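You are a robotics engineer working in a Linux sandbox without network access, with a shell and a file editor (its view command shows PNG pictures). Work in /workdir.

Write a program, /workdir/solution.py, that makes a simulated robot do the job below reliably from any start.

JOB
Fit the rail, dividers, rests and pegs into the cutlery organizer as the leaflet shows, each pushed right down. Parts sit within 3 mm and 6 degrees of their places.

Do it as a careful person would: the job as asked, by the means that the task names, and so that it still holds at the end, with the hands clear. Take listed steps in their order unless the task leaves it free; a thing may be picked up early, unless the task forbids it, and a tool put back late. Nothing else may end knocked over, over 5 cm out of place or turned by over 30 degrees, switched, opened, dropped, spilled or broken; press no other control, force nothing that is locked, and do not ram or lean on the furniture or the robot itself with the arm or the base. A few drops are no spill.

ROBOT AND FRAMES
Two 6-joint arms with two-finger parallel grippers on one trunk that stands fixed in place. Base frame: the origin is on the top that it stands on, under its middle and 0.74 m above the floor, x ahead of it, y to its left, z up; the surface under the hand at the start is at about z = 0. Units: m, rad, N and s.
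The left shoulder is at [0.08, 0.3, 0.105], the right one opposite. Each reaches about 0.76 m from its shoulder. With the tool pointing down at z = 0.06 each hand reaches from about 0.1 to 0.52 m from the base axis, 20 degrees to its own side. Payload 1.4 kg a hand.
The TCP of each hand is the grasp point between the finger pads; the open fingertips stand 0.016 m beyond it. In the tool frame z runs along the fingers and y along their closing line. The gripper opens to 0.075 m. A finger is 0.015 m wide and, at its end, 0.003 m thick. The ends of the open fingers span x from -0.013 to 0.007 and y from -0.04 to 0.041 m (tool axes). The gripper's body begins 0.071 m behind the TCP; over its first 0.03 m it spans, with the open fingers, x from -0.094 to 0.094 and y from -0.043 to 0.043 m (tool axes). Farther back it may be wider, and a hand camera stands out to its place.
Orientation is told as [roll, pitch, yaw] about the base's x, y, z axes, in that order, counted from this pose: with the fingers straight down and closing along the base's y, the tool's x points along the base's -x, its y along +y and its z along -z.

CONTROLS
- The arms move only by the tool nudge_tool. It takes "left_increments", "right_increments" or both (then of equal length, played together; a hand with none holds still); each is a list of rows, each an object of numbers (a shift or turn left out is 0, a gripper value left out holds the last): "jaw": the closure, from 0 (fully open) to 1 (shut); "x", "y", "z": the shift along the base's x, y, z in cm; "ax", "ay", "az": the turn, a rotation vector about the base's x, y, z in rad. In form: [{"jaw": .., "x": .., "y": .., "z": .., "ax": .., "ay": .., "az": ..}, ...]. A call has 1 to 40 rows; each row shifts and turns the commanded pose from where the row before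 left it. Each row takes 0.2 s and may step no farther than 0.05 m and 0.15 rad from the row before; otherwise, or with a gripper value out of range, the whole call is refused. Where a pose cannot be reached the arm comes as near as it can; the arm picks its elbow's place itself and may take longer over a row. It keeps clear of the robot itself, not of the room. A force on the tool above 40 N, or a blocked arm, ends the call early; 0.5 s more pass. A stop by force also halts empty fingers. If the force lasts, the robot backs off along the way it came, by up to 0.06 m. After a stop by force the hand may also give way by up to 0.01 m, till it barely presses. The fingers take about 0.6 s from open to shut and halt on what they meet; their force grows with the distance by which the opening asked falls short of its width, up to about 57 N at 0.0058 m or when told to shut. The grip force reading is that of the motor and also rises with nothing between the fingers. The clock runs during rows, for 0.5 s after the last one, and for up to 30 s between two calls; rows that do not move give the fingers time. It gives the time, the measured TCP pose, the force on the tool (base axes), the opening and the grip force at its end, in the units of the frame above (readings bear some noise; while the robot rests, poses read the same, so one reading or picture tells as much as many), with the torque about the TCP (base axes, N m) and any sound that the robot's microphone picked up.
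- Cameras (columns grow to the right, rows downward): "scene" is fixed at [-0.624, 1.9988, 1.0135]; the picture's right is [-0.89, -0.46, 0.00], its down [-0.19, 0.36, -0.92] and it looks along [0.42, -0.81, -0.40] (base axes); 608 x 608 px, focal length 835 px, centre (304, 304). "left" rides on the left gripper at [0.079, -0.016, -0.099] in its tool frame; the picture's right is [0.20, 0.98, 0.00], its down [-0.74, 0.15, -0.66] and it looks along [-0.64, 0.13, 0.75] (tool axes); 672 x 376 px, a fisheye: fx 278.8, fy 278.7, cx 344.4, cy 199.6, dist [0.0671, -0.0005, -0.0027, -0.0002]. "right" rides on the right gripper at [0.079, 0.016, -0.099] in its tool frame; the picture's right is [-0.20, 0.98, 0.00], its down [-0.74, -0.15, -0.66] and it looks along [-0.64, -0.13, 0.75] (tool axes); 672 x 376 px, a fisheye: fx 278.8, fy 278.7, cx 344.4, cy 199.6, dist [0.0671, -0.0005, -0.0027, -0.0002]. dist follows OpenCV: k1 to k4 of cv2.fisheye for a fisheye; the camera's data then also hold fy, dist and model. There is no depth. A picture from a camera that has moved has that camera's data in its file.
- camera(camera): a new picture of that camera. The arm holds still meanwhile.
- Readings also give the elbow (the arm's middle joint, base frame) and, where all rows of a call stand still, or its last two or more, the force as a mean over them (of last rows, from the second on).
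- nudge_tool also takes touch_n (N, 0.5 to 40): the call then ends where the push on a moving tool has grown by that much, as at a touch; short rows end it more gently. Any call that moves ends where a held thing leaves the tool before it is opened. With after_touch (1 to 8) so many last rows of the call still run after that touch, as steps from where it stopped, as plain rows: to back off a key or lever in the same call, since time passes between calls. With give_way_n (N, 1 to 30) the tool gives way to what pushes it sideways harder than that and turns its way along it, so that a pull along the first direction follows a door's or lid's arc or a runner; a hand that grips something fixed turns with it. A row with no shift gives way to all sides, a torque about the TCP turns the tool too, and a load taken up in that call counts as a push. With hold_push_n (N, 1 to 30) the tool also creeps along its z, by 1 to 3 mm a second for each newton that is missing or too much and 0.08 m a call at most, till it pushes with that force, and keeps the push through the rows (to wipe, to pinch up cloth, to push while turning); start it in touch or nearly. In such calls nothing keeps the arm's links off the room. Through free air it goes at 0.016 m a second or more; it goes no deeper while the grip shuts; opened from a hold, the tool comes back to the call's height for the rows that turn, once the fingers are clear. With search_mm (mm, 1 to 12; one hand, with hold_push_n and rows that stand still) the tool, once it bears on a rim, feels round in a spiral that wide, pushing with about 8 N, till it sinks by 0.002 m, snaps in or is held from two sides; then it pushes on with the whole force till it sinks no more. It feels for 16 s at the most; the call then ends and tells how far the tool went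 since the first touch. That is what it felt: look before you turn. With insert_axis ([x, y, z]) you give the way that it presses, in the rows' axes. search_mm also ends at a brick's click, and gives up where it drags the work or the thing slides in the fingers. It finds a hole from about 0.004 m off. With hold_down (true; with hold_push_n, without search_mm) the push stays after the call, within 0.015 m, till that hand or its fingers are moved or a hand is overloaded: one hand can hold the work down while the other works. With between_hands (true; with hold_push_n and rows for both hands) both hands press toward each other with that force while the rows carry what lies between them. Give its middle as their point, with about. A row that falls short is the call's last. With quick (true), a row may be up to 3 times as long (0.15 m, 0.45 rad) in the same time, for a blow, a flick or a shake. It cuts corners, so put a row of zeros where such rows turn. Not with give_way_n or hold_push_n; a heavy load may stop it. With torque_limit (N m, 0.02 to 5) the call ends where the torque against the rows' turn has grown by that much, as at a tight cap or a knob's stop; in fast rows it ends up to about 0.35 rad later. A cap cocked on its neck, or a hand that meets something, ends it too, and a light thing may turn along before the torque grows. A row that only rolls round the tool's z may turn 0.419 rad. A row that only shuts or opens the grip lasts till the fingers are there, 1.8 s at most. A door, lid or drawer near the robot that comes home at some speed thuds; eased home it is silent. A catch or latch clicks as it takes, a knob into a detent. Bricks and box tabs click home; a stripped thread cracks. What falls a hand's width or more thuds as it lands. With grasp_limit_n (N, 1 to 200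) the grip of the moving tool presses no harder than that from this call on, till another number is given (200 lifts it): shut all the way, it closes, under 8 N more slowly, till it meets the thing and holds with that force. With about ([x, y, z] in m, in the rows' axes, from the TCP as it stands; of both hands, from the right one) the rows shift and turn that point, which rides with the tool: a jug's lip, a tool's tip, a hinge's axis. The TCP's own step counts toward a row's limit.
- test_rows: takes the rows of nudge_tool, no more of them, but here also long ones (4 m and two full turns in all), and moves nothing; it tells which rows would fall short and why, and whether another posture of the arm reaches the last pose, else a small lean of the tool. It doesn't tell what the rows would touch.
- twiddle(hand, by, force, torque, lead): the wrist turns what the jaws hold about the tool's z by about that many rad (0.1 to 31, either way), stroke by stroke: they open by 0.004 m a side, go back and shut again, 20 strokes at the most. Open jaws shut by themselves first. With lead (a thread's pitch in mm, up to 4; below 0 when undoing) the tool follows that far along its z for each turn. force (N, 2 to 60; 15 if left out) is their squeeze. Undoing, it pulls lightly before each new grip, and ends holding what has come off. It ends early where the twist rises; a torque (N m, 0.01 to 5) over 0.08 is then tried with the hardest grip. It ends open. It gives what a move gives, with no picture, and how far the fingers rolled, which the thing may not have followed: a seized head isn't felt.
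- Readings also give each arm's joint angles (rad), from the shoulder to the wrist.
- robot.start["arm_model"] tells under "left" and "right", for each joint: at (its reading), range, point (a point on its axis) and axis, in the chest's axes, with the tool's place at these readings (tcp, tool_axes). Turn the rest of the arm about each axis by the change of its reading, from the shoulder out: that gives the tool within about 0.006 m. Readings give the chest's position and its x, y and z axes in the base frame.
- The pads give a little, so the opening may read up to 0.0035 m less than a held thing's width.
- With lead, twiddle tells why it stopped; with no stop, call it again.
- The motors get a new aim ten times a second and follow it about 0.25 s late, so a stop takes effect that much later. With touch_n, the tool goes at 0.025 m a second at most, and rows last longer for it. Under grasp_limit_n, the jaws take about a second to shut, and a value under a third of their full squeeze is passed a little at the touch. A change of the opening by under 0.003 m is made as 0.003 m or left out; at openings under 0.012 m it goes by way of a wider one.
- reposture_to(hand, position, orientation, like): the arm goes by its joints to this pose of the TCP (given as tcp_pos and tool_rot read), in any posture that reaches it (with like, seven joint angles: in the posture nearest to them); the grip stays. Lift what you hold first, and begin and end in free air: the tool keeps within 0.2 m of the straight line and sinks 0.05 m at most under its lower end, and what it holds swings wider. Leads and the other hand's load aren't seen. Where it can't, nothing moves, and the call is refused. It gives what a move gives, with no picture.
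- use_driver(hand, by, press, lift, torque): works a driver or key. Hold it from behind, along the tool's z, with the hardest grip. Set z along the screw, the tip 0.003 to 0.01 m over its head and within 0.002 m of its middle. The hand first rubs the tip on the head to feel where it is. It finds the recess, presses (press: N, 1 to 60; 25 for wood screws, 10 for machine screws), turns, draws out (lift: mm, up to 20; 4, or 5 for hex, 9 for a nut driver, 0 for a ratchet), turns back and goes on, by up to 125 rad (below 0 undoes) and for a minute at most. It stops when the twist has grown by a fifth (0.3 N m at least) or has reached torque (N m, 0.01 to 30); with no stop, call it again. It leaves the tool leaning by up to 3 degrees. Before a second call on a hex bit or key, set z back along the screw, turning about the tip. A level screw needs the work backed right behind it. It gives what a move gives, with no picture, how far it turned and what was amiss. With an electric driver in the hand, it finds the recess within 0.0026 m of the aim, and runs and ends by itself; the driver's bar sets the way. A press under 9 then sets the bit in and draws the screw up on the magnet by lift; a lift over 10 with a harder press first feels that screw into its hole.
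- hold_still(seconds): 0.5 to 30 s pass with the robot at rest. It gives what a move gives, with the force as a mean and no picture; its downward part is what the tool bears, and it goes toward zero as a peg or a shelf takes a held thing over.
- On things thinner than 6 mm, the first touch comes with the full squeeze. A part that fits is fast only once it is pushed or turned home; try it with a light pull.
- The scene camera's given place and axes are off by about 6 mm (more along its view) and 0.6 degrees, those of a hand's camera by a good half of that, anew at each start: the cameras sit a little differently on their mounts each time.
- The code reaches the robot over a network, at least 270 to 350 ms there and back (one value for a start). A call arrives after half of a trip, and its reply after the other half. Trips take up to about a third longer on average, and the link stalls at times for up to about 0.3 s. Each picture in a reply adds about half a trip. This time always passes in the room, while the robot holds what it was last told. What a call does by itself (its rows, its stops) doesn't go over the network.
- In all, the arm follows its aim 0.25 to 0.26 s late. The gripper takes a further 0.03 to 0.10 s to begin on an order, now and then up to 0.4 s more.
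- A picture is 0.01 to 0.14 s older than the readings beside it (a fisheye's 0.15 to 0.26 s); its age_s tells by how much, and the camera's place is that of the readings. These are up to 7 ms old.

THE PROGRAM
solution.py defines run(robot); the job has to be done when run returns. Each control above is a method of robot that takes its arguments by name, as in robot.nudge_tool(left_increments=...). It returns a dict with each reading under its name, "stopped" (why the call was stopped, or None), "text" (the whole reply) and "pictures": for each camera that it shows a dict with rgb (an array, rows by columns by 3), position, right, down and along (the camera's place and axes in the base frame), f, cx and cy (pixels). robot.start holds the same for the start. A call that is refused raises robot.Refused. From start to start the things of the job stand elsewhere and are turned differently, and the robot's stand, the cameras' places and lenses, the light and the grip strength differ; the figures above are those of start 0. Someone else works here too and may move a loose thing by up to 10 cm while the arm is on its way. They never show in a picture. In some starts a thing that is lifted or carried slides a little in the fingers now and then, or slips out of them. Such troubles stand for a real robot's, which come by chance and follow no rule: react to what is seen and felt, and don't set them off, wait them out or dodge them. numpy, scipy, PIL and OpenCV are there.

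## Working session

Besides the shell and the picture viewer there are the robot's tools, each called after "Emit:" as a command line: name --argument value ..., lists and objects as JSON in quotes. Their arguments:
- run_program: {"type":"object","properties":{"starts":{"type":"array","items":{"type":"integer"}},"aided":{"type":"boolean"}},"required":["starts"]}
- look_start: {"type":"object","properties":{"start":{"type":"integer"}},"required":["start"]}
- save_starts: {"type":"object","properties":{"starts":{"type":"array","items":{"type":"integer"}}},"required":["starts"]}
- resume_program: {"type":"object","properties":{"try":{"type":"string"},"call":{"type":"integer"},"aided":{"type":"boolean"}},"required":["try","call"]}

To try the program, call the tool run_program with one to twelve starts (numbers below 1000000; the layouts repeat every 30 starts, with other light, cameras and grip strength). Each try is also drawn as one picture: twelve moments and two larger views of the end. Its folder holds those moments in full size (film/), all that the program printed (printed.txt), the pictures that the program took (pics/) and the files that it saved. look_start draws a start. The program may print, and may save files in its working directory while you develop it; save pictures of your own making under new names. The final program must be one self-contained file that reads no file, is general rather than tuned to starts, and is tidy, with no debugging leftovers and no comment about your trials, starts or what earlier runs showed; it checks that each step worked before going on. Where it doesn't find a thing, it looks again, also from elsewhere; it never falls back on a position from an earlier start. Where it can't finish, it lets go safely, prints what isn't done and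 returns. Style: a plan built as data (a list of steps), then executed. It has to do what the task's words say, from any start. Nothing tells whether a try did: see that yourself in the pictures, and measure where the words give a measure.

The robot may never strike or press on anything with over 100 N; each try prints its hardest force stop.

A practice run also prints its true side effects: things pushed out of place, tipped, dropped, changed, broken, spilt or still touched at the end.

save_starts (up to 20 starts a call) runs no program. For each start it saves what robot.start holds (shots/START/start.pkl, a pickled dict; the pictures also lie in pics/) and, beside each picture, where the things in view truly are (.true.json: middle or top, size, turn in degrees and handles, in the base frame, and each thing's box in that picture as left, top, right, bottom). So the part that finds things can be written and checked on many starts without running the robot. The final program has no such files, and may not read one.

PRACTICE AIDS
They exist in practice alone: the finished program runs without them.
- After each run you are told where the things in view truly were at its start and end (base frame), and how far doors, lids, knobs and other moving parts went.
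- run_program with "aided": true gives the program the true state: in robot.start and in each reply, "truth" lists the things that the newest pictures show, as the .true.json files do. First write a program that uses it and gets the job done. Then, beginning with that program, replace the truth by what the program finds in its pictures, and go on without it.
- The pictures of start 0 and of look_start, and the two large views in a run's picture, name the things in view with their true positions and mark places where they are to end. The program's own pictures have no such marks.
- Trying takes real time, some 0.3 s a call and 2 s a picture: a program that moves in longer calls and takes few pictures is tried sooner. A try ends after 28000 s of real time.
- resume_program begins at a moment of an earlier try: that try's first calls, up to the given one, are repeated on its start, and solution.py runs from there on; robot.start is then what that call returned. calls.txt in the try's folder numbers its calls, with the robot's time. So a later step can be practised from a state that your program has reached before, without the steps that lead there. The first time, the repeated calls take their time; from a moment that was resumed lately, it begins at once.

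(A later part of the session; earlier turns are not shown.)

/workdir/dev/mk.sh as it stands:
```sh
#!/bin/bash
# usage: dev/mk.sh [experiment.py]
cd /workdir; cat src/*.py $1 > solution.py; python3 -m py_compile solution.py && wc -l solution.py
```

Emit:
run_program --starts '[147,148,149,150,151,152,153,154,155,156,157,158]'

```text
start 147: the program ran to its end; ended at 1721 s after 719 calls; force stops 0; side effects: none; picture: runs/045_start147/film.png
truly, at the start (base frame, m): cutlery organizer middle [0.33, 0.261, 0.03], turned -92.0 degrees; cross rail middle [0.36, 0.63, 0.028], turned 0.0 degrees; long divider middle [0.305, 0.59, 0.028], turned 0.0 degrees; long divider middle [0.305, 0.55, 0.028], turned 0.0 degrees; long divider middle [0.305, 0.51, 0.028], turned 0.0 degrees; short divider middle [0.393, -0.035, 0.028], turned 0.0 degrees; short divider middle [0.393, -0.105, 0.028], turned 0.0 degrees; dish peg middle [0.26, -0.015, 0.043], turned -90.0 degrees; dish peg middle [0.26, -0.07, 0.043], turned -90.0 degrees; dish peg middle [0.26, -0.125, 0.043], turned -90.0 degrees; dish peg middle [0.315, -0.015, 0.043], turned -90.0 degrees; dish peg middle [0.315, -0.07, 0.043], turned -90.0 degrees; dish peg middle [0.315, -0.125, 0.043], turned -90.0 degrees; cutlery rest middle [0.142, 0.051, 0.02], turned -125.0 degrees; cutlery rest middle [0.13, -0.09, 0.009], turned 110.0 degrees; cutlery rest middle [0.0, -0.103, 0.02], turned 136.0 degrees
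truly, at the end (base frame, m): cutlery organizer middle [0.33, 0.261, 0.03], turned -92.0 degrees; cross rail middle [0.392, 0.258, 0.037], turned -92.0 degrees; long divider middle [0.331, 0.267, 0.037], turned -2.0 degrees; long divider middle [0.333, 0.325, 0.037], turned -2.0 degrees; long divider middle [0.335, 0.383, 0.037], turned -2.0 degrees; short divider middle [0.416, 0.202, 0.037], turned -2.0 degrees; short divider middle [0.413, 0.139, 0.037], turned -1.0 degrees; dish peg middle [0.363, 0.193, 0.043], turned -1.0 degrees; dish peg middle [0.321, 0.239, 0.043], turned -91.0 degrees; dish peg middle [0.277, 0.241, 0.043], turned -92.0 degrees; dish peg middle [0.361, 0.149, 0.043], turned -2.0 degrees; dish peg middle [0.316, 0.107, 0.043], turned -107.0 degrees; dish peg middle [0.272, 0.109, 0.043], turned -48.0 degrees; cutlery rest middle [0.345, 0.413, 0.025], turned 88.0 degrees; cutlery rest middle [0.341, 0.296, 0.025], turned 88.0 degrees; cutlery rest middle [0.344, 0.354, 0.025], turned -93.0 degrees
The rail has slid by 4 mm in the fingers.
The rail has slid by 4 mm in the fingers.
The rest has slid by 4 mm in the fingers.
Trying again at rest 2, because no free way for the right arm.
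The rest has slid by 4 mm in the fingers.
All parts are fitted.

start 148: the program ran to its end; ended at 2105 s after 869 calls; force stops 0; side effects: none; picture: runs/045_start148/film.png
truly, at the start (base frame, m): cutlery organizer middle [0.335, 0.186, 0.03], turned -89.0 degrees; cross rail middle [0.36, 0.58, 0.028], turned 0.0 degrees; long divider middle [0.305, 0.54, 0.028], turned 0.0 degrees; long divider middle [0.305, 0.5, 0.028], turned 0.0 degrees; long divider middle [0.305, 0.46, 0.028], turned 0.0 degrees; short divider middle [0.393, -0.085, 0.028], turned 0.0 degrees; short divider middle [0.393, -0.155, 0.028], turned 0.0 degrees; dish peg middle [0.26, -0.065, 0.043], turned -90.0 degrees; dish peg middle [0.26, -0.12, 0.043], turned -90.0 degrees; dish peg middle [0.26, -0.175, 0.043], turned -90.0 degrees; dish peg middle [0.315, -0.065, 0.043], turned -90.0 degrees; dish peg middle [0.315, -0.12, 0.043], turned -90.0 degrees; dish peg middle [0.315, -0.175, 0.043], turned -90.0 degrees; cutlery rest middle [0.085, -0.056, 0.02], turned 149.0 degrees; cutlery rest middle [0.233, -0.272, 0.02], turned 59.0 degrees; leaflet middle [0.598, 0.228, 0.133], turned -93.0 degrees
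truly, at the end (base frame, m): cutlery organizer middle [0.335, 0.186, 0.03], turned -89.0 degrees; cross rail middle [0.397, 0.187, 0.037], turned -89.0 degrees; long divider middle [0.335, 0.192, 0.037], turned 1.0 degrees; long divider middle [0.334, 0.25, 0.037], turned 1.0 degrees; long divider middle [0.333, 0.308, 0.037], turned 1.0 degrees; short divider middle [0.424, 0.131, 0.037], turned 1.0 degrees; short divider middle [0.424, 0.07, 0.037], turned 1.0 degrees; dish peg middle [0.372, 0.12, 0.043], turned 1.0 degrees; dish peg middle [0.327, 0.163, 0.043], turned -103.0 degrees; dish peg middle [0.283, 0.162, 0.043], turned -87.0 degrees; dish peg middle [0.373, 0.076, 0.043], turned -13.0 degrees; dish peg middle [0.33, 0.032, 0.043], turned -75.0 degrees; dish peg middle [0.285, 0.031, 0.043], turned -31.0 degrees; cutlery rest middle [0.345, 0.221, 0.025], turned 91.0 degrees; cutlery rest middle [0.343, 0.338, 0.025], turned 91.0 degrees; cutlery rest middle [0.344, 0.279, 0.025], turned 91.0 degrees
All parts are fitted.

start 149: the program ran to its end; ended at 1651 s after 679 calls; force stops 0; side effects: none; picture: runs/045_start149/film.png
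truly, at the start (base frame, m): cutlery organizer middle [0.271, -0.205, 0.03], turned -89.0 degrees; cross rail middle [0.36, 0.18, 0.028], turned 0.0 degrees; long divider middle [0.305, 0.14, 0.028], turned 0.0 degrees; long divider middle [0.305, 0.1, 0.028], turned 0.0 degrees; long divider middle [0.305, 0.06, 0.028], turned 0.0 degrees; short divider middle [0.393, -0.485, 0.028], turned 0.0 degrees; short divider middle [0.393, -0.555, 0.028], turned 0.0 degrees; dish peg middle [0.26, -0.465, 0.043], turned -90.0 degrees; dish peg middle [0.26, -0.52, 0.043], turned -90.0 degrees; dish peg middle [0.26, -0.575, 0.043], turned -90.0 degrees; dish peg middle [0.315, -0.465, 0.043], turned -90.0 degrees; dish peg middle [0.315, -0.52, 0.043], turned -90.0 degrees; dish peg middle [0.315, -0.575, 0.043], turned -90.0 degrees; cutlery rest middle [0.061, -0.47, 0.02], turned -20.0 degrees; cutlery rest middle [0.2, -0.52, 0.025], turned -90.0 degrees; cutlery rest middle [0.242, -0.647, 0.009], turned 0.0 degrees
truly, at the end (base frame, m): cutlery organizer middle [0.271, -0.205, 0.03], turned -89.0 degrees; cross rail middle [0.334, -0.203, 0.037], turned -89.0 degrees; long divider middle [0.272, -0.198, 0.037], turned 2.0 degrees; long divider middle [0.27, -0.141, 0.037], turned 1.0 degrees; long divider middle [0.269, -0.083, 0.037], turned 2.0 degrees; short divider middle [0.361, -0.258, 0.037], turned 1.0 degrees; short divider middle [0.363, -0.32, 0.037], turned 2.0 degrees; dish peg middle [0.31, -0.315, 0.043], turned 3.0 degrees; dish peg middle [0.223, -0.36, 0.043], turned -118.0 degrees; dish peg middle [0.264, -0.228, 0.043], turned 77.0 degrees; dish peg middle [0.309, -0.27, 0.043], turned -59.0 degrees; dish peg middle [0.22, -0.229,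 0.043], turned 1.0 degrees; dish peg middle [0.266, -0.359, 0.043], turned -103.0 degrees; cutlery rest middle [0.279, -0.112, 0.025], turned 91.0 degrees; cutlery rest middle [0.278, -0.052, 0.025], turned 92.0 degrees; cutlery rest middle [0.281, -0.169, 0.025], turned -88.0 degrees
All parts are fitted.

start 150: the program ran to its end; ended at 1995 s after 791 calls; force stops 0; side effects: none; picture: runs/045_start150/film.png
truly, at the start (base frame, m): cutlery organizer middle [0.303, 0.211, 0.03], turned -73.0 degrees; cross rail middle [0.36, 0.58, 0.028], turned 0.0 degrees; long divider middle [0.305, 0.54, 0.028], turned 0.0 degrees; long divider middle [0.305, 0.5, 0.028], turned 0.0 degrees; long divider middle [0.305, 0.46, 0.028], turned 0.0 degrees; short divider middle [0.393, -0.085, 0.028], turned 0.0 degrees; short divider middle [0.393, -0.155, 0.028], turned 0.0 degrees; dish peg middle [0.26, -0.065, 0.043], turned -90.0 degrees; dish peg middle [0.26, -0.12, 0.043], turned -90.0 degrees; dish peg middle [0.26, -0.175, 0.043], turned -90.0 degrees; dish peg middle [0.315, -0.065, 0.043], turned -90.0 degrees; dish peg middle [0.315, -0.12, 0.043], turned -90.0 degrees; dish peg middle [0.315, -0.175, 0.043], turned -90.0 degrees; cutlery rest middle [0.14, -0.092, 0.009], turned -75.0 degrees; cutlery rest middle [0.249, -0.264, 0.02], turned -14.0 degrees; leaflet middle [0.604, 0.2, 0.133], turned -90.0 degrees
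truly, at the end (base frame, m): cutlery organizer middle [0.303, 0.211, 0.03], turned -73.0 degrees; cross rail middle [0.362, 0.229, 0.037], turned -73.0 degrees; long divider middle [0.301, 0.217, 0.037], turned 17.0 degrees; long divider middle [0.284, 0.272, 0.037], turned 17.0 degrees; long divider middle [0.267, 0.327, 0.037], turned 17.0 degrees; short divider middle [0.403, 0.184, 0.037], turned 17.0 degrees; short divider middle [0.422, 0.124, 0.037], turned 18.0 degrees; dish peg middle [0.357, 0.159, 0.043], turned 18.0 degrees; dish peg middle [0.301, 0.187, 0.043], turned -86.0 degrees; dish peg middle [0.26, 0.174, 0.043], turned -88.0 degrees; dish peg middle [0.37, 0.116, 0.043], turned 3.0 degrees; dish peg middle [0.341, 0.061, 0.043], turned -74.0 degrees; dish peg middle [0.298, 0.048, 0.043], turned -15.0 degrees; cutlery rest middle [0.302, 0.248, 0.025], turned 107.0 degrees; cutlery rest middle [0.267, 0.359, 0.025], turned 108.0 degrees; cutlery rest middle [0.284, 0.303, 0.025], turned 107.0 degrees
The long divider has slid by 19 mm in the fingers.
The short divider has slid by 7 mm in the fingers.
The short divider has slid by 6 mm in the fingers.
The rest has slid by 4 mm in the fingers.
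The rest has slid by 4 mm in the fingers.
The rest has slid by 4 mm in the fingers.
All parts are fitted.

start 151: the program ran to its end; ended at 1757 s after 709 calls; force stops 0; side effects: none; picture: runs/045_start151/film.png
truly, at the start (base frame, m): cutlery organizer middle [0.33, 0.299, 0.03], turned 91.0 degrees; cross rail middle [0.36, 0.68, 0.028], turned 0.0 degrees; long divider middle [0.305, 0.64, 0.028], turned 0.0 degrees; long divider middle [0.305, 0.6, 0.028], turned 0.0 degrees; long divider middle [0.305, 0.56, 0.028], turned 0.0 degrees; short divider middle [0.393, 0.015, 0.028], turned 0.0 degrees; short divider middle [0.393, -0.055, 0.028], turned 0.0 degrees; dish peg middle [0.26, 0.035, 0.043], turned -90.0 degrees; dish peg middle [0.26, -0.02, 0.043], turned -90.0 degrees; dish peg middle [0.26, -0.075, 0.043], turned -90.0 degrees; dish peg middle [0.315, 0.035, 0.043], turned -90.0 degrees; dish peg middle [0.315, -0.02, 0.043], turned -90.0 degrees; dish peg middle [0.315, -0.075, 0.043], turned -90.0 degrees; cutlery rest middle [0.14, 0.182, 0.02], turned 13.0 degrees; cutlery rest middle [0.112, 0.054, 0.02], turned -101.0 degrees; cutlery rest middle [0.049, -0.12, 0.02], turned 75.0 degrees
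truly, at the end (base frame, m): cutlery organizer middle [0.33, 0.299, 0.03], turned 91.0 degrees; cross rail middle [0.268, 0.297, 0.037], turned 91.0 degrees; long divider middle [0.333, 0.177, 0.037], turned -179.0 degrees; long divider middle [0.332, 0.235, 0.037], turned -178.0 degrees; long divider middle [0.33, 0.293, 0.037], turned -178.0 degrees; short divider middle [0.241, 0.415, 0.037], turned -179.0 degrees; short divider middle [0.241, 0.353, 0.037], turned -179.0 degrees; dish peg middle [0.292, 0.408, 0.043], turned 2.0 degrees; dish peg middle [0.338, 0.321, 0.043], turned 77.0 degrees; dish peg middle [0.382, 0.323, 0.043], turned 32.0 degrees; dish peg middle [0.293, 0.364, 0.043], turned -59.0 degrees; dish peg middle [0.334, 0.453, 0.043], turned 92.0 degrees; dish peg middle [0.379, 0.454, 0.043], turned 61.0 degrees; cutlery rest middle [0.32, 0.264, 0.025], turned 92.0 degrees; cutlery rest middle [0.324, 0.146, 0.025], turned -89.0 degrees; cutlery rest middle [0.323, 0.205, 0.025], turned 92.0 degrees
All parts are fitted.

start 152: the program ran to its end; ended at 1999 s after 808 calls; force stops 0; side effects: none; picture: runs/045_start152/film.png
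truly, at the start (base frame, m): cutlery organizer middle [0.28, -0.05, 0.03], turned -5.0 degrees; cross rail middle [0.36, 0.28, 0.028], turned 0.0 degrees; long divider middle [0.305, 0.24, 0.028], turned 0.0 degrees; long divider middle [0.305, 0.2, 0.028], turned 0.0 degrees; long divider middle [0.305, 0.16, 0.028], turned 0.0 degrees; short divider middle [0.393, -0.385, 0.028], turned 0.0 degrees; dish peg middle [0.26, -0.365, 0.043], turned -90.0 degrees; dish peg middle [0.26, -0.42, 0.043], turned -90.0 degrees; dish peg middle [0.26, -0.475, 0.043], turned -90.0 degrees; dish peg middle [0.315, -0.365, 0.043], turned -90.0 degrees; dish peg middle [0.315, -0.42, 0.043], turned -90.0 degrees; dish peg middle [0.315, -0.475, 0.043], turned -90.0 degrees; cutlery rest middle [0.193, -0.295, 0.009], turned -169.0 degrees; cutlery rest middle [0.2, -0.42, 0.025], turned -90.0 degrees; cutlery rest middle [0.181, -0.589, 0.02], turned -93.0 degrees; leaflet middle [0.604, -0.1, 0.133], turned -90.0 degrees
truly, at the end (base frame, m): cutlery organizer middle [0.28, -0.05, 0.03], turned -5.0 degrees; cross rail middle [0.285, 0.012, 0.037], turned -4.0 degrees; long divider middle [0.216, -0.046, 0.037], turned 85.0 degrees; long divider middle [0.274, -0.05, 0.037], turned 85.0 degrees; long divider middle [0.158, -0.04, 0.037], turned 85.0 degrees; short divider middle [0.405, 0.028, 0.037], turned 85.0 degrees; dish peg middle [0.43, -0.115, 0.043], turned -80.0 degrees; dish peg middle [0.298, -0.104, 0.043], turned -19.0 degrees; dish peg middle [0.433, -0.071, 0.043], turned -18.0 degrees; dish peg middle [0.349, -0.02, 0.043], turned 25.0 degrees; dish peg middle [0.393, -0.023, 0.043], turned 10.0 degrees; dish peg middle [0.302, -0.06, 0.043], turned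 -80.0 degrees; cutlery rest middle [0.246, -0.037, 0.025], turned 176.0 degrees; cutlery rest middle [0.128, -0.028, 0.025], turned 175.0 degrees; cutlery rest middle [0.188, -0.033, 0.025], turned -4.0 degrees; worn cartridge middle [0.198, 0.94, 0.034], turned -90.0 degrees
The short divider has slid by 5 mm in the fingers.
The rest has slid by 4 mm in the fingers.
All parts are fitted.

start 153: the program ran to its end; ended at 1598 s after 642 calls; force stops 0; side effects: none; picture: runs/045_start153/film.png
truly, at the start (base frame, m): cutlery organizer middle [0.304, -0.179, 0.03], turned -87.0 degrees; cross rail middle [0.36, 0.18, 0.028], turned 0.0 degrees; long divider middle [0.305, 0.14, 0.028], turned 0.0 degrees; long divider middle [0.305, 0.1, 0.028], turned 0.0 degrees; long divider middle [0.305, 0.06, 0.028], turned 0.0 degrees; short divider middle [0.393, -0.485, 0.028], turned 0.0 degrees; short divider middle [0.393, -0.555, 0.028], turned 0.0 degrees; dish peg middle [0.26, -0.465, 0.043], turned -90.0 degrees; dish peg middle [0.26, -0.52, 0.043], turned -90.0 degrees; dish peg middle [0.26, -0.575, 0.043], turned -90.0 degrees; dish peg middle [0.315, -0.465, 0.043], turned -90.0 degrees; dish peg middle [0.315, -0.52, 0.043], turned -90.0 degrees; dish peg middle [0.315, -0.575, 0.043], turned -90.0 degrees; cutlery rest middle [0.135, -0.419, 0.02], turned -154.0 degrees; cutlery rest middle [0.106, -0.615, 0.02], turned -155.0 degrees; cutlery rest middle [0.196, -0.674, 0.02], turned 17.0 degrees
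truly, at the end (base frame, m): cutlery organizer middle [0.304, -0.179, 0.03], turned -87.0 degrees; cross rail middle [0.367, -0.175, 0.037], turned -87.0 degrees; long divider middle [0.305, -0.173, 0.037], turned 4.0 degrees; long divider middle [0.301, -0.115, 0.037], turned 4.0 degrees; long divider middle [0.298, -0.057, 0.037], turned 4.0 degrees; short divider middle [0.395, -0.229, 0.037], turned 4.0 degrees; short divider middle [0.398, -0.291, 0.037], turned 4.0 degrees; dish peg middle [0.346, -0.287, 0.043], turned 4.0 degrees; dish peg middle [0.261, -0.336, 0.043], turned -131.0 degrees; dish peg middle [0.297, -0.202, 0.043], turned -85.0 degrees; dish peg middle [0.344, -0.243, 0.043], turned -57.0 degrees; dish peg middle [0.253, -0.205, 0.043], turned 18.0 degrees; dish peg middle [0.305, -0.333, 0.043], turned 63.0 degrees; cutlery rest middle [0.312, -0.144, 0.025], turned -87.0 degrees; cutlery rest middle [0.305, -0.026, 0.025], turned 94.0 degrees; cutlery rest middle [0.309, -0.085, 0.025], turned 93.0 degrees
The rest has slid by 4 mm in the fingers.
All parts are fitted.

start 154: the program ran to its end; ended at 1861 s after 744 calls; force stops 0; side effects: none; picture: runs/045_start154/film.png
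truly, at the start (base frame, m): cutlery organizer middle [0.326, -0.191, 0.03], turned 82.0 degrees; cross rail middle [0.36, 0.18, 0.028], turned 0.0 degrees; long divider middle [0.305, 0.14, 0.028], turned 0.0 degrees; long divider middle [0.305, 0.1, 0.028], turned 0.0 degrees; long divider middle [0.305, 0.06, 0.028], turned 0.0 degrees; short divider middle [0.393, -0.485, 0.028], turned 0.0 degrees; short divider middle [0.393, -0.555, 0.028], turned 0.0 degrees; dish peg middle [0.26, -0.465, 0.043], turned -90.0 degrees; dish peg middle [0.26, -0.52, 0.043], turned -90.0 degrees; dish peg middle [0.26, -0.575, 0.043], turned -90.0 degrees; dish peg middle [0.315, -0.465, 0.043], turned -90.0 degrees; dish peg middle [0.315, -0.52, 0.043], turned -90.0 degrees; dish peg middle [0.315, -0.575, 0.043], turned -90.0 degrees; cutlery rest middle [0.152, -0.457, 0.02], turned 63.0 degrees; cutlery rest middle [0.016, -0.426, 0.02], turned -123.0 degrees; cutlery rest middle [0.016, -0.561, 0.02], turned -34.0 degrees
truly, at the end (base frame, m): cutlery organizer middle [0.326, -0.191, 0.03], turned 82.0 degrees; cross rail middle [0.264, -0.183, 0.037], turned 82.0 degrees; long divider middle [0.325, -0.197, 0.037], turned 172.0 degrees; long divider middle [0.309, -0.312, 0.037], turned 172.0 degrees; long divider middle [0.318, -0.254, 0.037], turned 172.0 degrees; short divider middle [0.247, -0.124, 0.037], turned 172.0 degrees; short divider middle [0.255, -0.062, 0.037], turned 172.0 degrees; dish peg middle [0.305, -0.076, 0.043], turned -7.0 degrees; dish peg middle [0.337, -0.17, 0.043], turned 68.0 degrees; dish peg middle [0.3, -0.12, 0.043], turned -68.0 degrees; dish peg middle [0.381, -0.176, 0.043], turned 5.0 degrees; dish peg middle [0.355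, -0.039, 0.043], turned 68.0 degrees; cutlery rest middle [0.303, -0.282, 0.025], turned -98.0 degrees; cutlery rest middle [0.311, -0.224, 0.025], turned -97.0 degrees; cutlery rest middle [0.295, -0.34, 0.025], turned -96.0 degrees
The long divider has slid by 4 mm in the fingers.
All parts are fitted.

start 155: the program ran to its end; ended at 1987 s after 822 calls; force stops 0; side effects: none; picture: runs/045_start155/film.png
truly, at the start (base frame, m): cutlery organizer middle [0.333, -0.186, 0.03], turned -92.0 degrees; cross rail middle [0.36, 0.18, 0.028], turned 0.0 degrees; long divider middle [0.305, 0.14, 0.028], turned 0.0 degrees; long divider middle [0.305, 0.1, 0.028], turned 0.0 degrees; long divider middle [0.305, 0.06, 0.028], turned 0.0 degrees; short divider middle [0.393, -0.485, 0.028], turned 0.0 degrees; short divider middle [0.393, -0.555, 0.028], turned 0.0 degrees; dish peg middle [0.26, -0.465, 0.043], turned -90.0 degrees; dish peg middle [0.26, -0.52, 0.043], turned -90.0 degrees; dish peg middle [0.26, -0.575, 0.043], turned -90.0 degrees; dish peg middle [0.315, -0.465, 0.043], turned -90.0 degrees; dish peg middle [0.315, -0.52, 0.043], turned -90.0 degrees; dish peg middle [0.315, -0.575, 0.043], turned -90.0 degrees; cutlery rest middle [0.14, -0.436, 0.009], turned 87.0 degrees; cutlery rest middle [0.037, -0.468, 0.02], turned 150.0 degrees; cutlery rest middle [0.058, -0.542, 0.02], turned -48.0 degrees
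truly, at the end (base frame, m): cutlery organizer middle [0.333, -0.186, 0.03], turned -92.0 degrees; cross rail middle [0.395, -0.188, 0.037], turned -92.0 degrees; long divider middle [0.334, -0.18, 0.037], turned -2.0 degrees; long divider middle [0.335, -0.122, 0.037], turned -2.0 degrees; long divider middle [0.337, -0.064, 0.037], turned -2.0 degrees; short divider middle [0.419, -0.245, 0.037], turned -2.0 degrees; short divider middle [0.416, -0.307, 0.037], turned -2.0 degrees; dish peg middle [0.365, -0.298, 0.043], turned -2.0 degrees; dish peg middle [0.324, -0.208, 0.043], turned -167.0 degrees; dish peg middle [0.279, -0.206, 0.043], turned 155.0 degrees; dish peg middle [0.366, -0.254, 0.043], turned -62.0 degrees; dish peg middle [0.319, -0.34, 0.043], turned 178.0 degrees; dish peg middle [0.275, -0.338, 0.043], turned -81.0 degrees; cutlery rest middle [0.344, -0.152, 0.025], turned 88.0 degrees; cutlery rest middle [0.346, -0.094, 0.025], turned -92.0 degrees; cutlery rest middle [0.348, -0.034, 0.025], turned 88.0 degrees
Trying again at rest 3, because no free way for the right arm.
Trying again at peg 3, because the right arm was stopped: stopped in row 9 (right hand): the held thing left the tool; the commanded pose is now the measured one.
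Trying again at peg 3, because the peg isn't where it was.
Trying again at peg 4, because the right arm was stopped: stopped in row 8 (right hand): the held thing left the tool; the commanded pose is now the measured one.
Trying again at peg 4, because the peg isn't where it was.
Trying again at peg 5, because the peg isn't where it was.
Trying again at peg 5, because the peg isn't where it was.
Trying again at peg 6, because the peg isn't where it was.
Trying again at peg 6, because the right arm was stopped: stopped in row 10 (right hand): the held thing left the tool; the commanded pose is now the measured one.
Trying again at peg 6, because the peg isn't where it was.
All parts are fitted.

start 156: the program ran to its end; ended at 1808 s after 758 calls; force stops 0; side effects: none; picture: runs/045_start156/film.png
truly, at the start (base frame, m): cutlery organizer middle [0.331, 0.26, 0.03], turned -91.0 degrees; cross rail middle [0.36, 0.63, 0.028], turned 0.0 degrees; long divider middle [0.307, 0.589, 0.028], turned 0.0 degrees; long divider middle [0.305, 0.55, 0.028], turned 0.0 degrees; long divider middle [0.305, 0.51, 0.028], turned 0.0 degrees; short divider middle [0.393, -0.035, 0.028], turned 0.0 degrees; short divider middle [0.393, -0.105, 0.028], turned 0.0 degrees; dish peg middle [0.26, -0.015, 0.043], turned -90.0 degrees; dish peg middle [0.26, -0.07, 0.043], turned -90.0 degrees; dish peg middle [0.26, -0.125, 0.043], turned -90.0 degrees; dish peg middle [0.315, -0.07, 0.043], turned -90.0 degrees; dish peg middle [0.315, -0.125, 0.043], turned -90.0 degrees; cutlery rest middle [0.135, 0.015, 0.02], turned 87.0 degrees; cutlery rest middle [0.095, -0.087, 0.02], turned 114.0 degrees; cutlery rest middle [0.139, -0.198, 0.02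], turned -149.0 degrees; leaflet middle [0.605, 0.236, 0.133], turned -91.0 degrees
truly, at the end (base frame, m): cutlery organizer middle [0.331, 0.26, 0.03], turned -91.0 degrees; cross rail middle [0.393, 0.259, 0.037], turned -91.0 degrees; long divider middle [0.332, 0.266, 0.037], turned -1.0 degrees; long divider middle [0.333, 0.324, 0.037], turned -1.0 degrees; long divider middle [0.334, 0.382, 0.037], turned -1.0 degrees; short divider middle [0.418, 0.202, 0.037], turned -2.0 degrees; short divider middle [0.416, 0.141, 0.037], turned -1.0 degrees; dish peg middle [0.365, 0.193, 0.043], turned 0.0 degrees; dish peg middle [0.322, 0.238, 0.043], turned -89.0 degrees; dish peg middle [0.278, 0.238, 0.043], turned -90.0 degrees; dish peg middle [0.365, 0.149, 0.043], turned 0.0 degrees; dish peg middle [0.32, 0.106, 0.043], turned -105.0 degrees; dish peg middle [0.276, 0.107, 0.043], turned -46.0 degrees; cutlery rest middle [0.343, 0.413, 0.025], turned -92.0 degrees; cutlery rest middle [0.342, 0.353, 0.025], turned -91.0 degrees; cutlery rest middle [0.341, 0.294, 0.025], turned 89.0 degrees
All parts are fitted.

start 157: the program ran to its end; ended at 1611 s after 650 calls; force stops 0; side effects: none; picture: runs/045_start157/film.png
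truly, at the start (base frame, m): cutlery organizer middle [0.322, 0.32, 0.03], turned -81.0 degrees; cross rail middle [0.36, 0.68, 0.028], turned 0.0 degrees; long divider middle [0.305, 0.64, 0.028], turned 0.0 degrees; long divider middle [0.305, 0.6, 0.028], turned 0.0 degrees; long divider middle [0.305, 0.56, 0.028], turned 0.0 degrees; short divider middle [0.393, 0.015, 0.028], turned 0.0 degrees; short divider middle [0.393, -0.055, 0.028], turned 0.0 degrees; dish peg middle [0.26, 0.035, 0.043], turned -90.0 degrees; dish peg middle [0.26, -0.02, 0.043], turned -90.0 degrees; dish peg middle [0.26, -0.075, 0.043], turned -90.0 degrees; dish peg middle [0.315, 0.035, 0.043], turned -90.0 degrees; dish peg middle [0.315, -0.02, 0.043], turned -90.0 degrees; dish peg middle [0.315, -0.075, 0.043], turned -90.0 degrees; cutlery rest middle [0.154, 0.051, 0.02], turned 58.0 degrees; cutlery rest middle [0.2, -0.02, 0.025], turned -90.0 degrees; cutlery rest middle [0.268, -0.166, 0.02], turned 57.0 degrees
truly, at the end (base frame, m): cutlery organizer middle [0.322, 0.32, 0.03], turned -81.0 degrees; cross rail middle [0.383, 0.329, 0.037], turned -81.0 degrees; long divider middle [0.321, 0.325, 0.037], turned 9.0 degrees; long divider middle [0.312, 0.382, 0.037], turned 9.0 degrees; long divider middle [0.303, 0.44, 0.037], turned 9.0 degrees; short divider middle [0.417, 0.278, 0.037], turned 9.0 degrees; short divider middle [0.427, 0.217, 0.037], turned 9.0 degrees; dish peg middle [0.368, 0.259, 0.043], turned 9.0 degrees; dish peg middle [0.317, 0.296, 0.043], turned -80.0 degrees; dish peg middle [0.273, 0.289, 0.043], turned -80.0 degrees; dish peg middle [0.375, 0.216, 0.043], turned 9.0 degrees; dish peg middle [0.338, 0.165, 0.043], turned -81.0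 degrees; dish peg middle [0.294, 0.158, 0.043], turned -111.0 degrees; cutlery rest middle [0.317, 0.413, 0.025], turned -81.0 degrees; cutlery rest middle [0.307, 0.471, 0.025], turned 99.0 degrees; cutlery rest middle [0.326, 0.356, 0.025], turned 99.0 degrees
All parts are fitted.

start 158: the program ran to its end; ended at 1509 s after 633 calls; force stops 0; side effects: none; picture: runs/045_start158/film.png
truly, at the start (base frame, m): cutlery organizer middle [0.281, 0.112, 0.03], turned -99.0 degrees; cross rail middle [0.36, 0.48, 0.028], turned 0.0 degrees; long divider middle [0.305, 0.44, 0.028], turned 0.0 degrees; long divider middle [0.305, 0.4, 0.028], turned 0.0 degrees; long divider middle [0.305, 0.36, 0.028], turned 0.0 degrees; short divider middle [0.393, -0.185, 0.028], turned 0.0 degrees; short divider middle [0.393, -0.255, 0.028], turned 0.0 degrees; dish peg middle [0.26, -0.165, 0.043], turned -90.0 degrees; dish peg middle [0.26, -0.22, 0.043], turned -90.0 degrees; dish peg middle [0.26, -0.275, 0.043], turned -90.0 degrees; dish peg middle [0.315, -0.165, 0.043], turned -90.0 degrees; dish peg middle [0.315, -0.22, 0.043], turned -90.0 degrees; dish peg middle [0.315, -0.275, 0.043], turned -90.0 degrees; cutlery rest middle [0.12, -0.149, 0.02], turned -106.0 degrees; cutlery rest middle [0.2, -0.22, 0.025], turned -90.0 degrees; cutlery rest middle [0.299, -0.36, 0.02], turned -143.0 degrees
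truly, at the end (base frame, m): cutlery organizer middle [0.281, 0.112, 0.03], turned -99.0 degrees; cross rail middle [0.342, 0.103, 0.037], turned -99.0 degrees; long divider middle [0.3, 0.233, 0.037], turned -9.0 degrees; long divider middle [0.291, 0.175, 0.037], turned -9.0 degrees; long divider middle [0.282, 0.118, 0.037], turned -9.0 degrees; short divider middle [0.349, -0.018, 0.037], turned -9.0 degrees; short divider middle [0.359, 0.043, 0.037], turned -9.0 degrees; dish peg middle [0.249, -0.039, 0.043], turned -85.0 degrees; dish peg middle [0.225, 0.098, 0.043], turned -84.0 degrees; dish peg middle [0.205, -0.032, 0.043], turned -9.0 degrees; dish peg middle [0.269, 0.092, 0.043], turned -9.0 degrees; dish peg middle [0.299, -0.002, 0.043], turned -114.0 degrees; dish peg middle [0.305, 0.041, 0.043], turned -98.0 degrees; cutlery rest middle [0.304, 0.202, 0.025], turned -99.0 degrees; cutlery rest middle [0.314, 0.261, 0.025], turned -98.0 degrees; cutlery rest middle [0.296, 0.145, 0.025], turned -99.0 degrees
All parts are fitted.
```

```bash
cd /workdir; python3 - <<'E'
import cv2,glob,numpy as np
rows=[]
for s in (152,154,155):
    P=sorted(p for p in glob.glob(f'runs/045_start{s}/pics/*.png') if 'scene' not in p)
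    f=cv2.imread(sorted(glob.glob(f'runs/045_start{s}/film/*.png'))[-1])
    ims=[cv2.resize(f,(376,376),interpolation=cv2.INTER_AREA)]+[cv2.imread(p) for p in P[-2:]]
    print(s,f.shape,P[-3:])
    rows.append(np.hstack(ims))
cv2.imwrite('pics/a.png',np.vstack(rows))
E
```

```text
152 (400, 640, 3) ['runs/045_start152/pics/864_right.png', 'runs/045_start152/pics/868_right.png', 'runs/045_start152/pics/871_right.png']
154 (400, 640, 3) ['runs/045_start154/pics/797_right.png', 'runs/045_start154/pics/801_right.png', 'runs/045_start154/pics/804_right.png']
155 (400, 640, 3) ['runs/045_start155/pics/875_right.png', 'runs/045_start155/pics/879_right.png', 'runs/045_start155/pics/882_right.png']
```

View /workdir/pics/a.png

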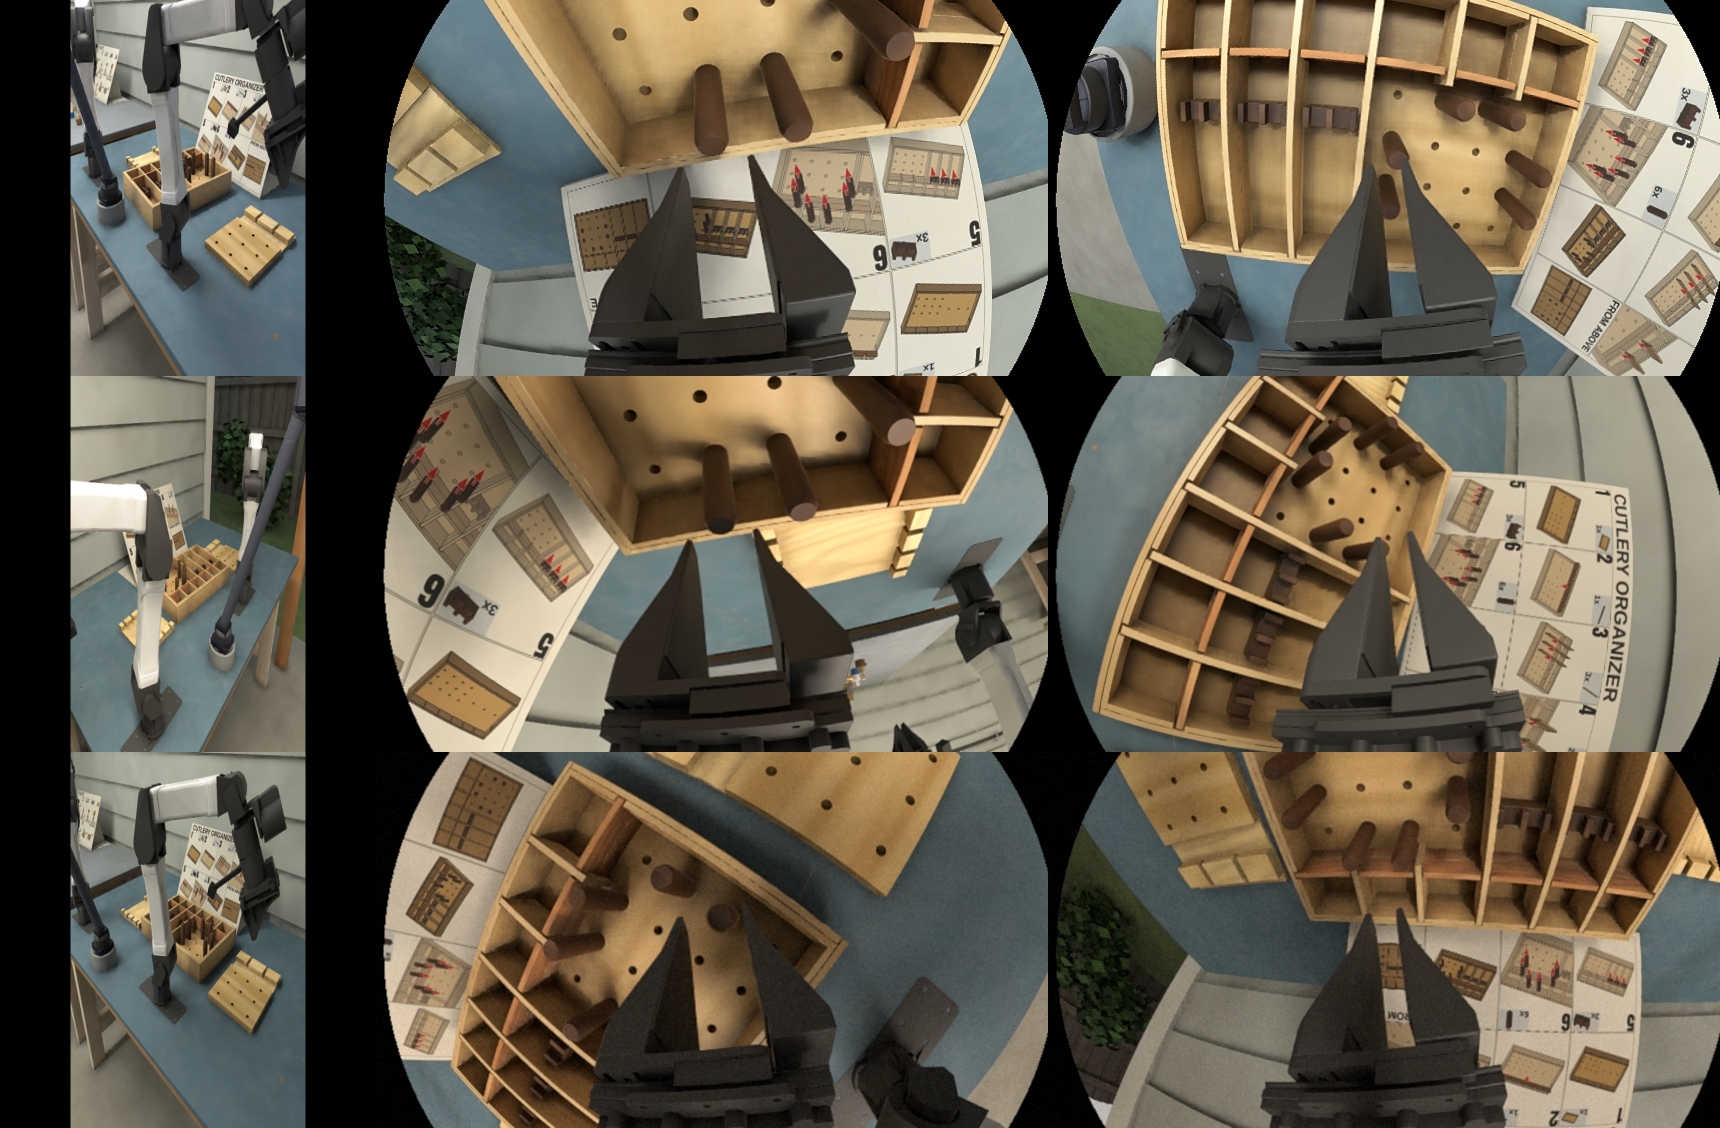

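```bash
cd /workdir; cp solution.py final_045.py; dev/mk.sh dev/trace.py
```

```text
2412 solution.py
```

Emit:
run_program --starts '[155,150]' --aided true

```text
start 155: the program ran to its end; ended at 1781 s after 731 calls; force stops 0; side effects: none; picture: runs/046_start155/film.png
truly, at the start (base frame, m): cutlery organizer middle [0.333, -0.186, 0.03], turned -92.0 degrees; cross rail middle [0.36, 0.18, 0.028], turned 0.0 degrees; long divider middle [0.305, 0.14, 0.028], turned 0.0 degrees; long divider middle [0.305, 0.1, 0.028], turned 0.0 degrees; long divider middle [0.305, 0.06, 0.028], turned 0.0 degrees; short divider middle [0.393, -0.485, 0.028], turned 0.0 degrees; short divider middle [0.393, -0.555, 0.028], turned 0.0 degrees; dish peg middle [0.26, -0.465, 0.043], turned -90.0 degrees; dish peg middle [0.26, -0.52, 0.043], turned -90.0 degrees; dish peg middle [0.26, -0.575, 0.043], turned -90.0 degrees; dish peg middle [0.315, -0.465, 0.043], turned -90.0 degrees; dish peg middle [0.315, -0.52, 0.043], turned -90.0 degrees; dish peg middle [0.315, -0.575, 0.043], turned -90.0 degrees; cutlery rest middle [0.14, -0.436, 0.009], turned 87.0 degrees; cutlery rest middle [0.037, -0.468, 0.02], turned 150.0 degrees; cutlery rest middle [0.058, -0.542, 0.02], turned -48.0 degrees
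truly, at the end (base frame, m): cutlery organizer middle [0.333, -0.186, 0.03], turned -92.0 degrees; cross rail middle [0.395, -0.188, 0.037], turned -92.0 degrees; long divider middle [0.334, -0.179, 0.037], turned -2.0 degrees; long divider middle [0.335, -0.123, 0.037], turned -2.0 degrees; long divider middle [0.337, -0.064, 0.037], turned -2.0 degrees; short divider middle [0.419, -0.245, 0.037], turned -2.0 degrees; short divider middle [0.416, -0.306, 0.037], turned -2.0 degrees; dish peg middle [0.364, -0.297, 0.043], turned -2.0 degrees; dish peg middle [0.275, -0.338, 0.043], turned -137.0 degrees; dish peg middle [0.323, -0.208, 0.043], turned 73.0 degrees; dish peg middle [0.366, -0.254, 0.043], turned -63.0 degrees; dish peg middle [0.28, -0.207, 0.043], turned 11.0 degrees; dish peg middle [0.319, -0.341, 0.043], turned 59.0 degrees; cutlery rest middle [0.344, -0.151, 0.025], turned 88.0 degrees; cutlery rest middle [0.346, -0.093, 0.025], turned -92.0 degrees; cutlery rest middle [0.348, -0.034, 0.025], turned 89.0 degrees
Trying again at rest 3, because no free way for the right arm.
The peg has slid by 16 mm in the fingers.
All parts are fitted.
JUDGE OK [1.3 1. ]
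cpu 93 pictures 155 troubles 1 vetoes 12 jams 1

start 150: the program ran to its end; ended at 2127 s after 838 calls; force stops 0; side effects: none; picture: runs/046_start150/film.png
truly, at the start (base frame, m): cutlery organizer middle [0.303, 0.211, 0.03], turned -73.0 degrees; cross rail middle [0.36, 0.58, 0.028], turned 0.0 degrees; long divider middle [0.305, 0.54, 0.028], turned 0.0 degrees; long divider middle [0.305, 0.5, 0.028], turned 0.0 degrees; long divider middle [0.305, 0.46, 0.028], turned 0.0 degrees; short divider middle [0.393, -0.085, 0.028], turned 0.0 degrees; short divider middle [0.393, -0.155, 0.028], turned 0.0 degrees; dish peg middle [0.26, -0.065, 0.043], turned -90.0 degrees; dish peg middle [0.26, -0.12, 0.043], turned -90.0 degrees; dish peg middle [0.26, -0.175, 0.043], turned -90.0 degrees; dish peg middle [0.315, -0.065, 0.043], turned -90.0 degrees; dish peg middle [0.315, -0.12, 0.043], turned -90.0 degrees; dish peg middle [0.315, -0.175, 0.043], turned -90.0 degrees; cutlery rest middle [0.14, -0.092, 0.009], turned -75.0 degrees; cutlery rest middle [0.249, -0.264, 0.02], turned -14.0 degrees; leaflet middle [0.604, 0.2, 0.133], turned -90.0 degrees
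truly, at the end (base frame, m): cutlery organizer middle [0.303, 0.211, 0.03], turned -73.0 degrees; cross rail middle [0.362, 0.23, 0.037], turned -73.0 degrees; long divider middle [0.302, 0.217, 0.037], turned 17.0 degrees; long divider middle [0.285, 0.272, 0.037], turned 17.0 degrees; long divider middle [0.266, 0.327, 0.037], turned 17.0 degrees; short divider middle [0.404, 0.184, 0.037], turned 17.0 degrees; short divider middle [0.422, 0.125, 0.037], turned 18.0 degrees; dish peg middle [0.356, 0.158, 0.043], turned 17.0 degrees; dish peg middle [0.302, 0.187, 0.043], turned -87.0 degrees; dish peg middle [0.26, 0.174, 0.043], turned -88.0 degrees; dish peg middle [0.37, 0.116, 0.043], turned 3.0 degrees; dish peg middle [0.341, 0.061, 0.043], turned -88.0 degrees; dish peg middle [0.298, 0.048, 0.043], turned -14.0 degrees; cutlery rest middle [0.301, 0.248, 0.025], turned 107.0 degrees; cutlery rest middle [0.267, 0.359, 0.025], turned -74.0 degrees; cutlery rest middle [0.285, 0.303, 0.025], turned 107.0 degrees
The rail has slid by 6 mm in the fingers.
The short divider has slid by 6 mm in the fingers.
The rest has slid by 5 mm in the fingers.
All parts are fitted.
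JUDGE OK [1.5 1. ]
cpu 100 pictures 169 troubles 0 vetoes 0 jams 4
```

```bash
cd /workdir; dev/mk.sh; cmp solution.py final_045.py && echo "clean build restored"; md5sum solution.py; ls runs/045_start155/pics/*.png | sed 's/.*\///' | tail -62 | tr '\n' ' '; echo; grep -n "" runs/045_start155/calls.txt | tail -3
```

```text
2300 solution.py
clean build restored
4e5fb98f446d8e9bb80ca1774809ed91  solution.py
627_right.png 630_right.png 633_right.png 643_right.png 647_right.png 650_right.png 655_right.png 657_right.png 665_right.png 669_right.png 672_right.png 675_right.png 677_right.png 683_right.png 685_right.png 695_right.png 699_right.png 703_right.png 709_right.png 711_right.png 719_right.png 722_right.png 725_right.png 729_right.png 731_right.png 737_right.png 740_right.png 751_right.png 755_right.png 758_right.png 761_right.png 764_right.png 767_right.png 772_left.png 778_right.png 781_right.png 784_right.png 787_right.png 790_right.png 793_right.png 796_right.png 799_right.png 801_right.png 804_right.png 808_right.png 821_right.png 825_right.png 828_right.png 831_right.png 834_right.png 837_right.png 840_right.png 843_right.png 849_right.png 853_right.png 857_right.png 860_right.png 863_right.png 866_right.png 875_right.png 879_right.png 882_right.png 
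820:820 1982.6 s nudge_tool
821:821 1983.0 s test_rows
822:822 1987.0 s nudge_tool
```

```bash
cd /workdir; grep -E "=====|pick |slid|destination|TROUBLE raised|WIDE" runs/046_start155/trace.txt | awk '/peg 1/{p=1} p' | cut -c1-170 | head -50
```

```text
[560 t1349 p111] fit =========== peg 1
[560 t1349 p111] pick peg right cost 6.8 at [ 306.5 -465.5   15.6] tool [ 0.  0. 52.] tilt 0.30
[570 t1377 p114] pick done, slid [-0.2  0.4  0.  -0.2 -0.   0.1] w16.7
[570 t1377 p114] destination organizer [ 358.  -254.2   15.2]
[588 t1420 p118] fit =========== peg 2
[588 t1420 p118] pick peg right cost 6.7 at [ 251.5 -465.4   15.6] tool [ 0.  0. 52.] tilt 0.22
[596 t1441 p121] pick done, slid [-0.1  0.6  0.  -0.8 -0.  -1.2] w16.7
[596 t1441 p121] destination organizer [ 356.4 -298.2   15.3]
[616 t1490 p125] fit =========== peg 3
[616 t1490 p125] pick peg right cost 6.5 at [ 251.3 -575.4   15.6] tool [ 0.  0. 52.] tilt 0.22
[626 t1516 p128] pick done, slid [ 0.2  0.1 -0.   0.4  0.  -0.3] w16.7
[626 t1516 p128] destination organizer [ 315.8 -208.5   15.2]
[640 t1557 p131]    fit peg 0.69 n101 c1 [  0.8  -2.8 -16.1  -1.   -0.3   0. ] WIDE 
[644 t1564 p132] fit =========== peg 4
[644 t1564 p132] pick peg right cost 6.5 at [ 306.3 -575.5   15.6] tool [ 0.  0. 52.] tilt 0.22
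[652 t1586 p135] pick done, slid [-0.   0.7  0.   1.1 -0.  -0.5] w16.7
[652 t1586 p135] destination organizer [ 310.7 -340.4   15.4]
[670 t1634 p139] fit =========== peg 5
[670 t1634 p139] pick peg right cost 6.7 at [ 306.4 -520.5   15.6] tool [ 0.  0. 52.] tilt 0.22
[678 t1653 p142] pick done, slid [-0.1  0.5  0.  -1.6 -0.  -0.2] w16.7
[678 t1653 p142] destination organizer [ 271.8 -206.8   15.2]
[696 t1699 p146] fit =========== peg 6
[696 t1699 p146] pick peg right cost 6.7 at [ 251.4 -520.4   15.6] tool [ 0.  0. 52.] tilt 0.22
[704 t1719 p149] pick done, slid [-0.5  0.7  0.1  0.  -0.2 -0.1] w16.7
[704 t1719 p149] destination organizer [ 266.8 -338.7   15.4]
```

```bash
cd /workdir; awk -F'[][ ]' '$2>=626 && $2<=644' runs/046_start155/trace.txt | cut -c1-170; python3 - <<'E'
import cv2,glob,numpy as np
P=sorted(glob.glob('runs/045_start155/pics/*.png'))
P=[p for p in P if 665<=int(p.split('/')[-1][:3])<=866]
ims=[]
for p in P:
    im=cv2.resize(cv2.imread(p)[:, 40:632],None,fx=0.42,fy=0.42,interpolation=cv2.INTER_AREA); cv2.putText(im,p.split('/')[-1][:3],(3,14),0,0.5,(0,255,255),1); ims.append(im)
while len(ims)%7: ims.append(0*ims[0])
cv2.imwrite('pics/a.png',np.vstack([np.hstack(ims[i:i+7]) for i in range(0,len(ims),7)]))
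E
```

```text
[626 t1516 p128]    fit peg 0.91 n106 c1 [-0.1  0.2  0.1  0.1  0.1 -0. ]  
[626 t1516 p128] pick done, slid [ 0.2  0.1 -0.   0.4  0.  -0.3] w16.7
[626 t1516 p128] put 
[626 t1516 p128] destination organizer [ 315.8 -208.5   15.2]
[628 t1525 p128] insert organizer [ 315.8 -208.5   15.2]
[629 t1525 p129]    fit organizer 0.75 n900 c3 [-1.3 -0.9 -0.9 -0.1  0.1  0.2]  
[629 t1525 p129]    fit peg 0.71 n97 c4 [ 0.2 -0.3 -0.2 -0.1  0.  -0. ]  
[629 t1525 p129] watch [-1.3  0.8 83.7 -1.3  0.8 83.7] F[2.9 0.6 1.9] w16.7
[631 t1535 p130]    fit organizer 0.76 n900 c0 [-0.1  0.1 -0.1 -0.  -0.1  0.1]  
[631 t1535 p130]    fit peg 0.72 n106 c2 [ 0.1 -0.2 -0.2  0.   0.  -0. ]  
[631 t1535 p130] watch [ 0.8 -0.6 15.9  0.8 -0.6 15.9] F[ 0.4 -0.3  0.1] w16.7
[639 t1557 p130] thread gate 10 try [0. 0. 0.] read [ 0.9  0.1 -1.2  0.9  0.1 -1.2] F[ 1.3 -0.3 15.7] lag -3 met [-0.3  0.6 -0.5 -0.3  0.6 -0.5] [0, 1]
[640 t1557 p131]    fit organizer 0.75 n900 c2 [-0.3 -1.  -1.2 -0.2 -0.1  0.2]  
[640 t1557 p131]    fit peg 0.69 n101 c1 [  0.8  -2.8 -16.1  -1.   -0.3   0. ] WIDE 
[640 t1557 p131] watch [  0.7  -2.8 -16.1   0.7  -2.8 -16.1] F[ 1.3 -0.3 15.7] w16.7
[644 t1564 p132]    fit organizer 0.73 n900 c4 [-0.7  0.7  1.1  0.1  0.1  0. ]  
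[644 t1564 p132]    fit peg 0.68 n249 c0 [ 0.1  0.2 -0.   0.   0.1 -0. ]  
[644 t1564 p132] fit =========== peg 4
[644 t1564 p132] plan 
[644 t1564 p132] pick peg right cost 6.5 at [ 306.3 -575.5   15.6] tool [ 0.  0. 52.] tilt 0.22
```

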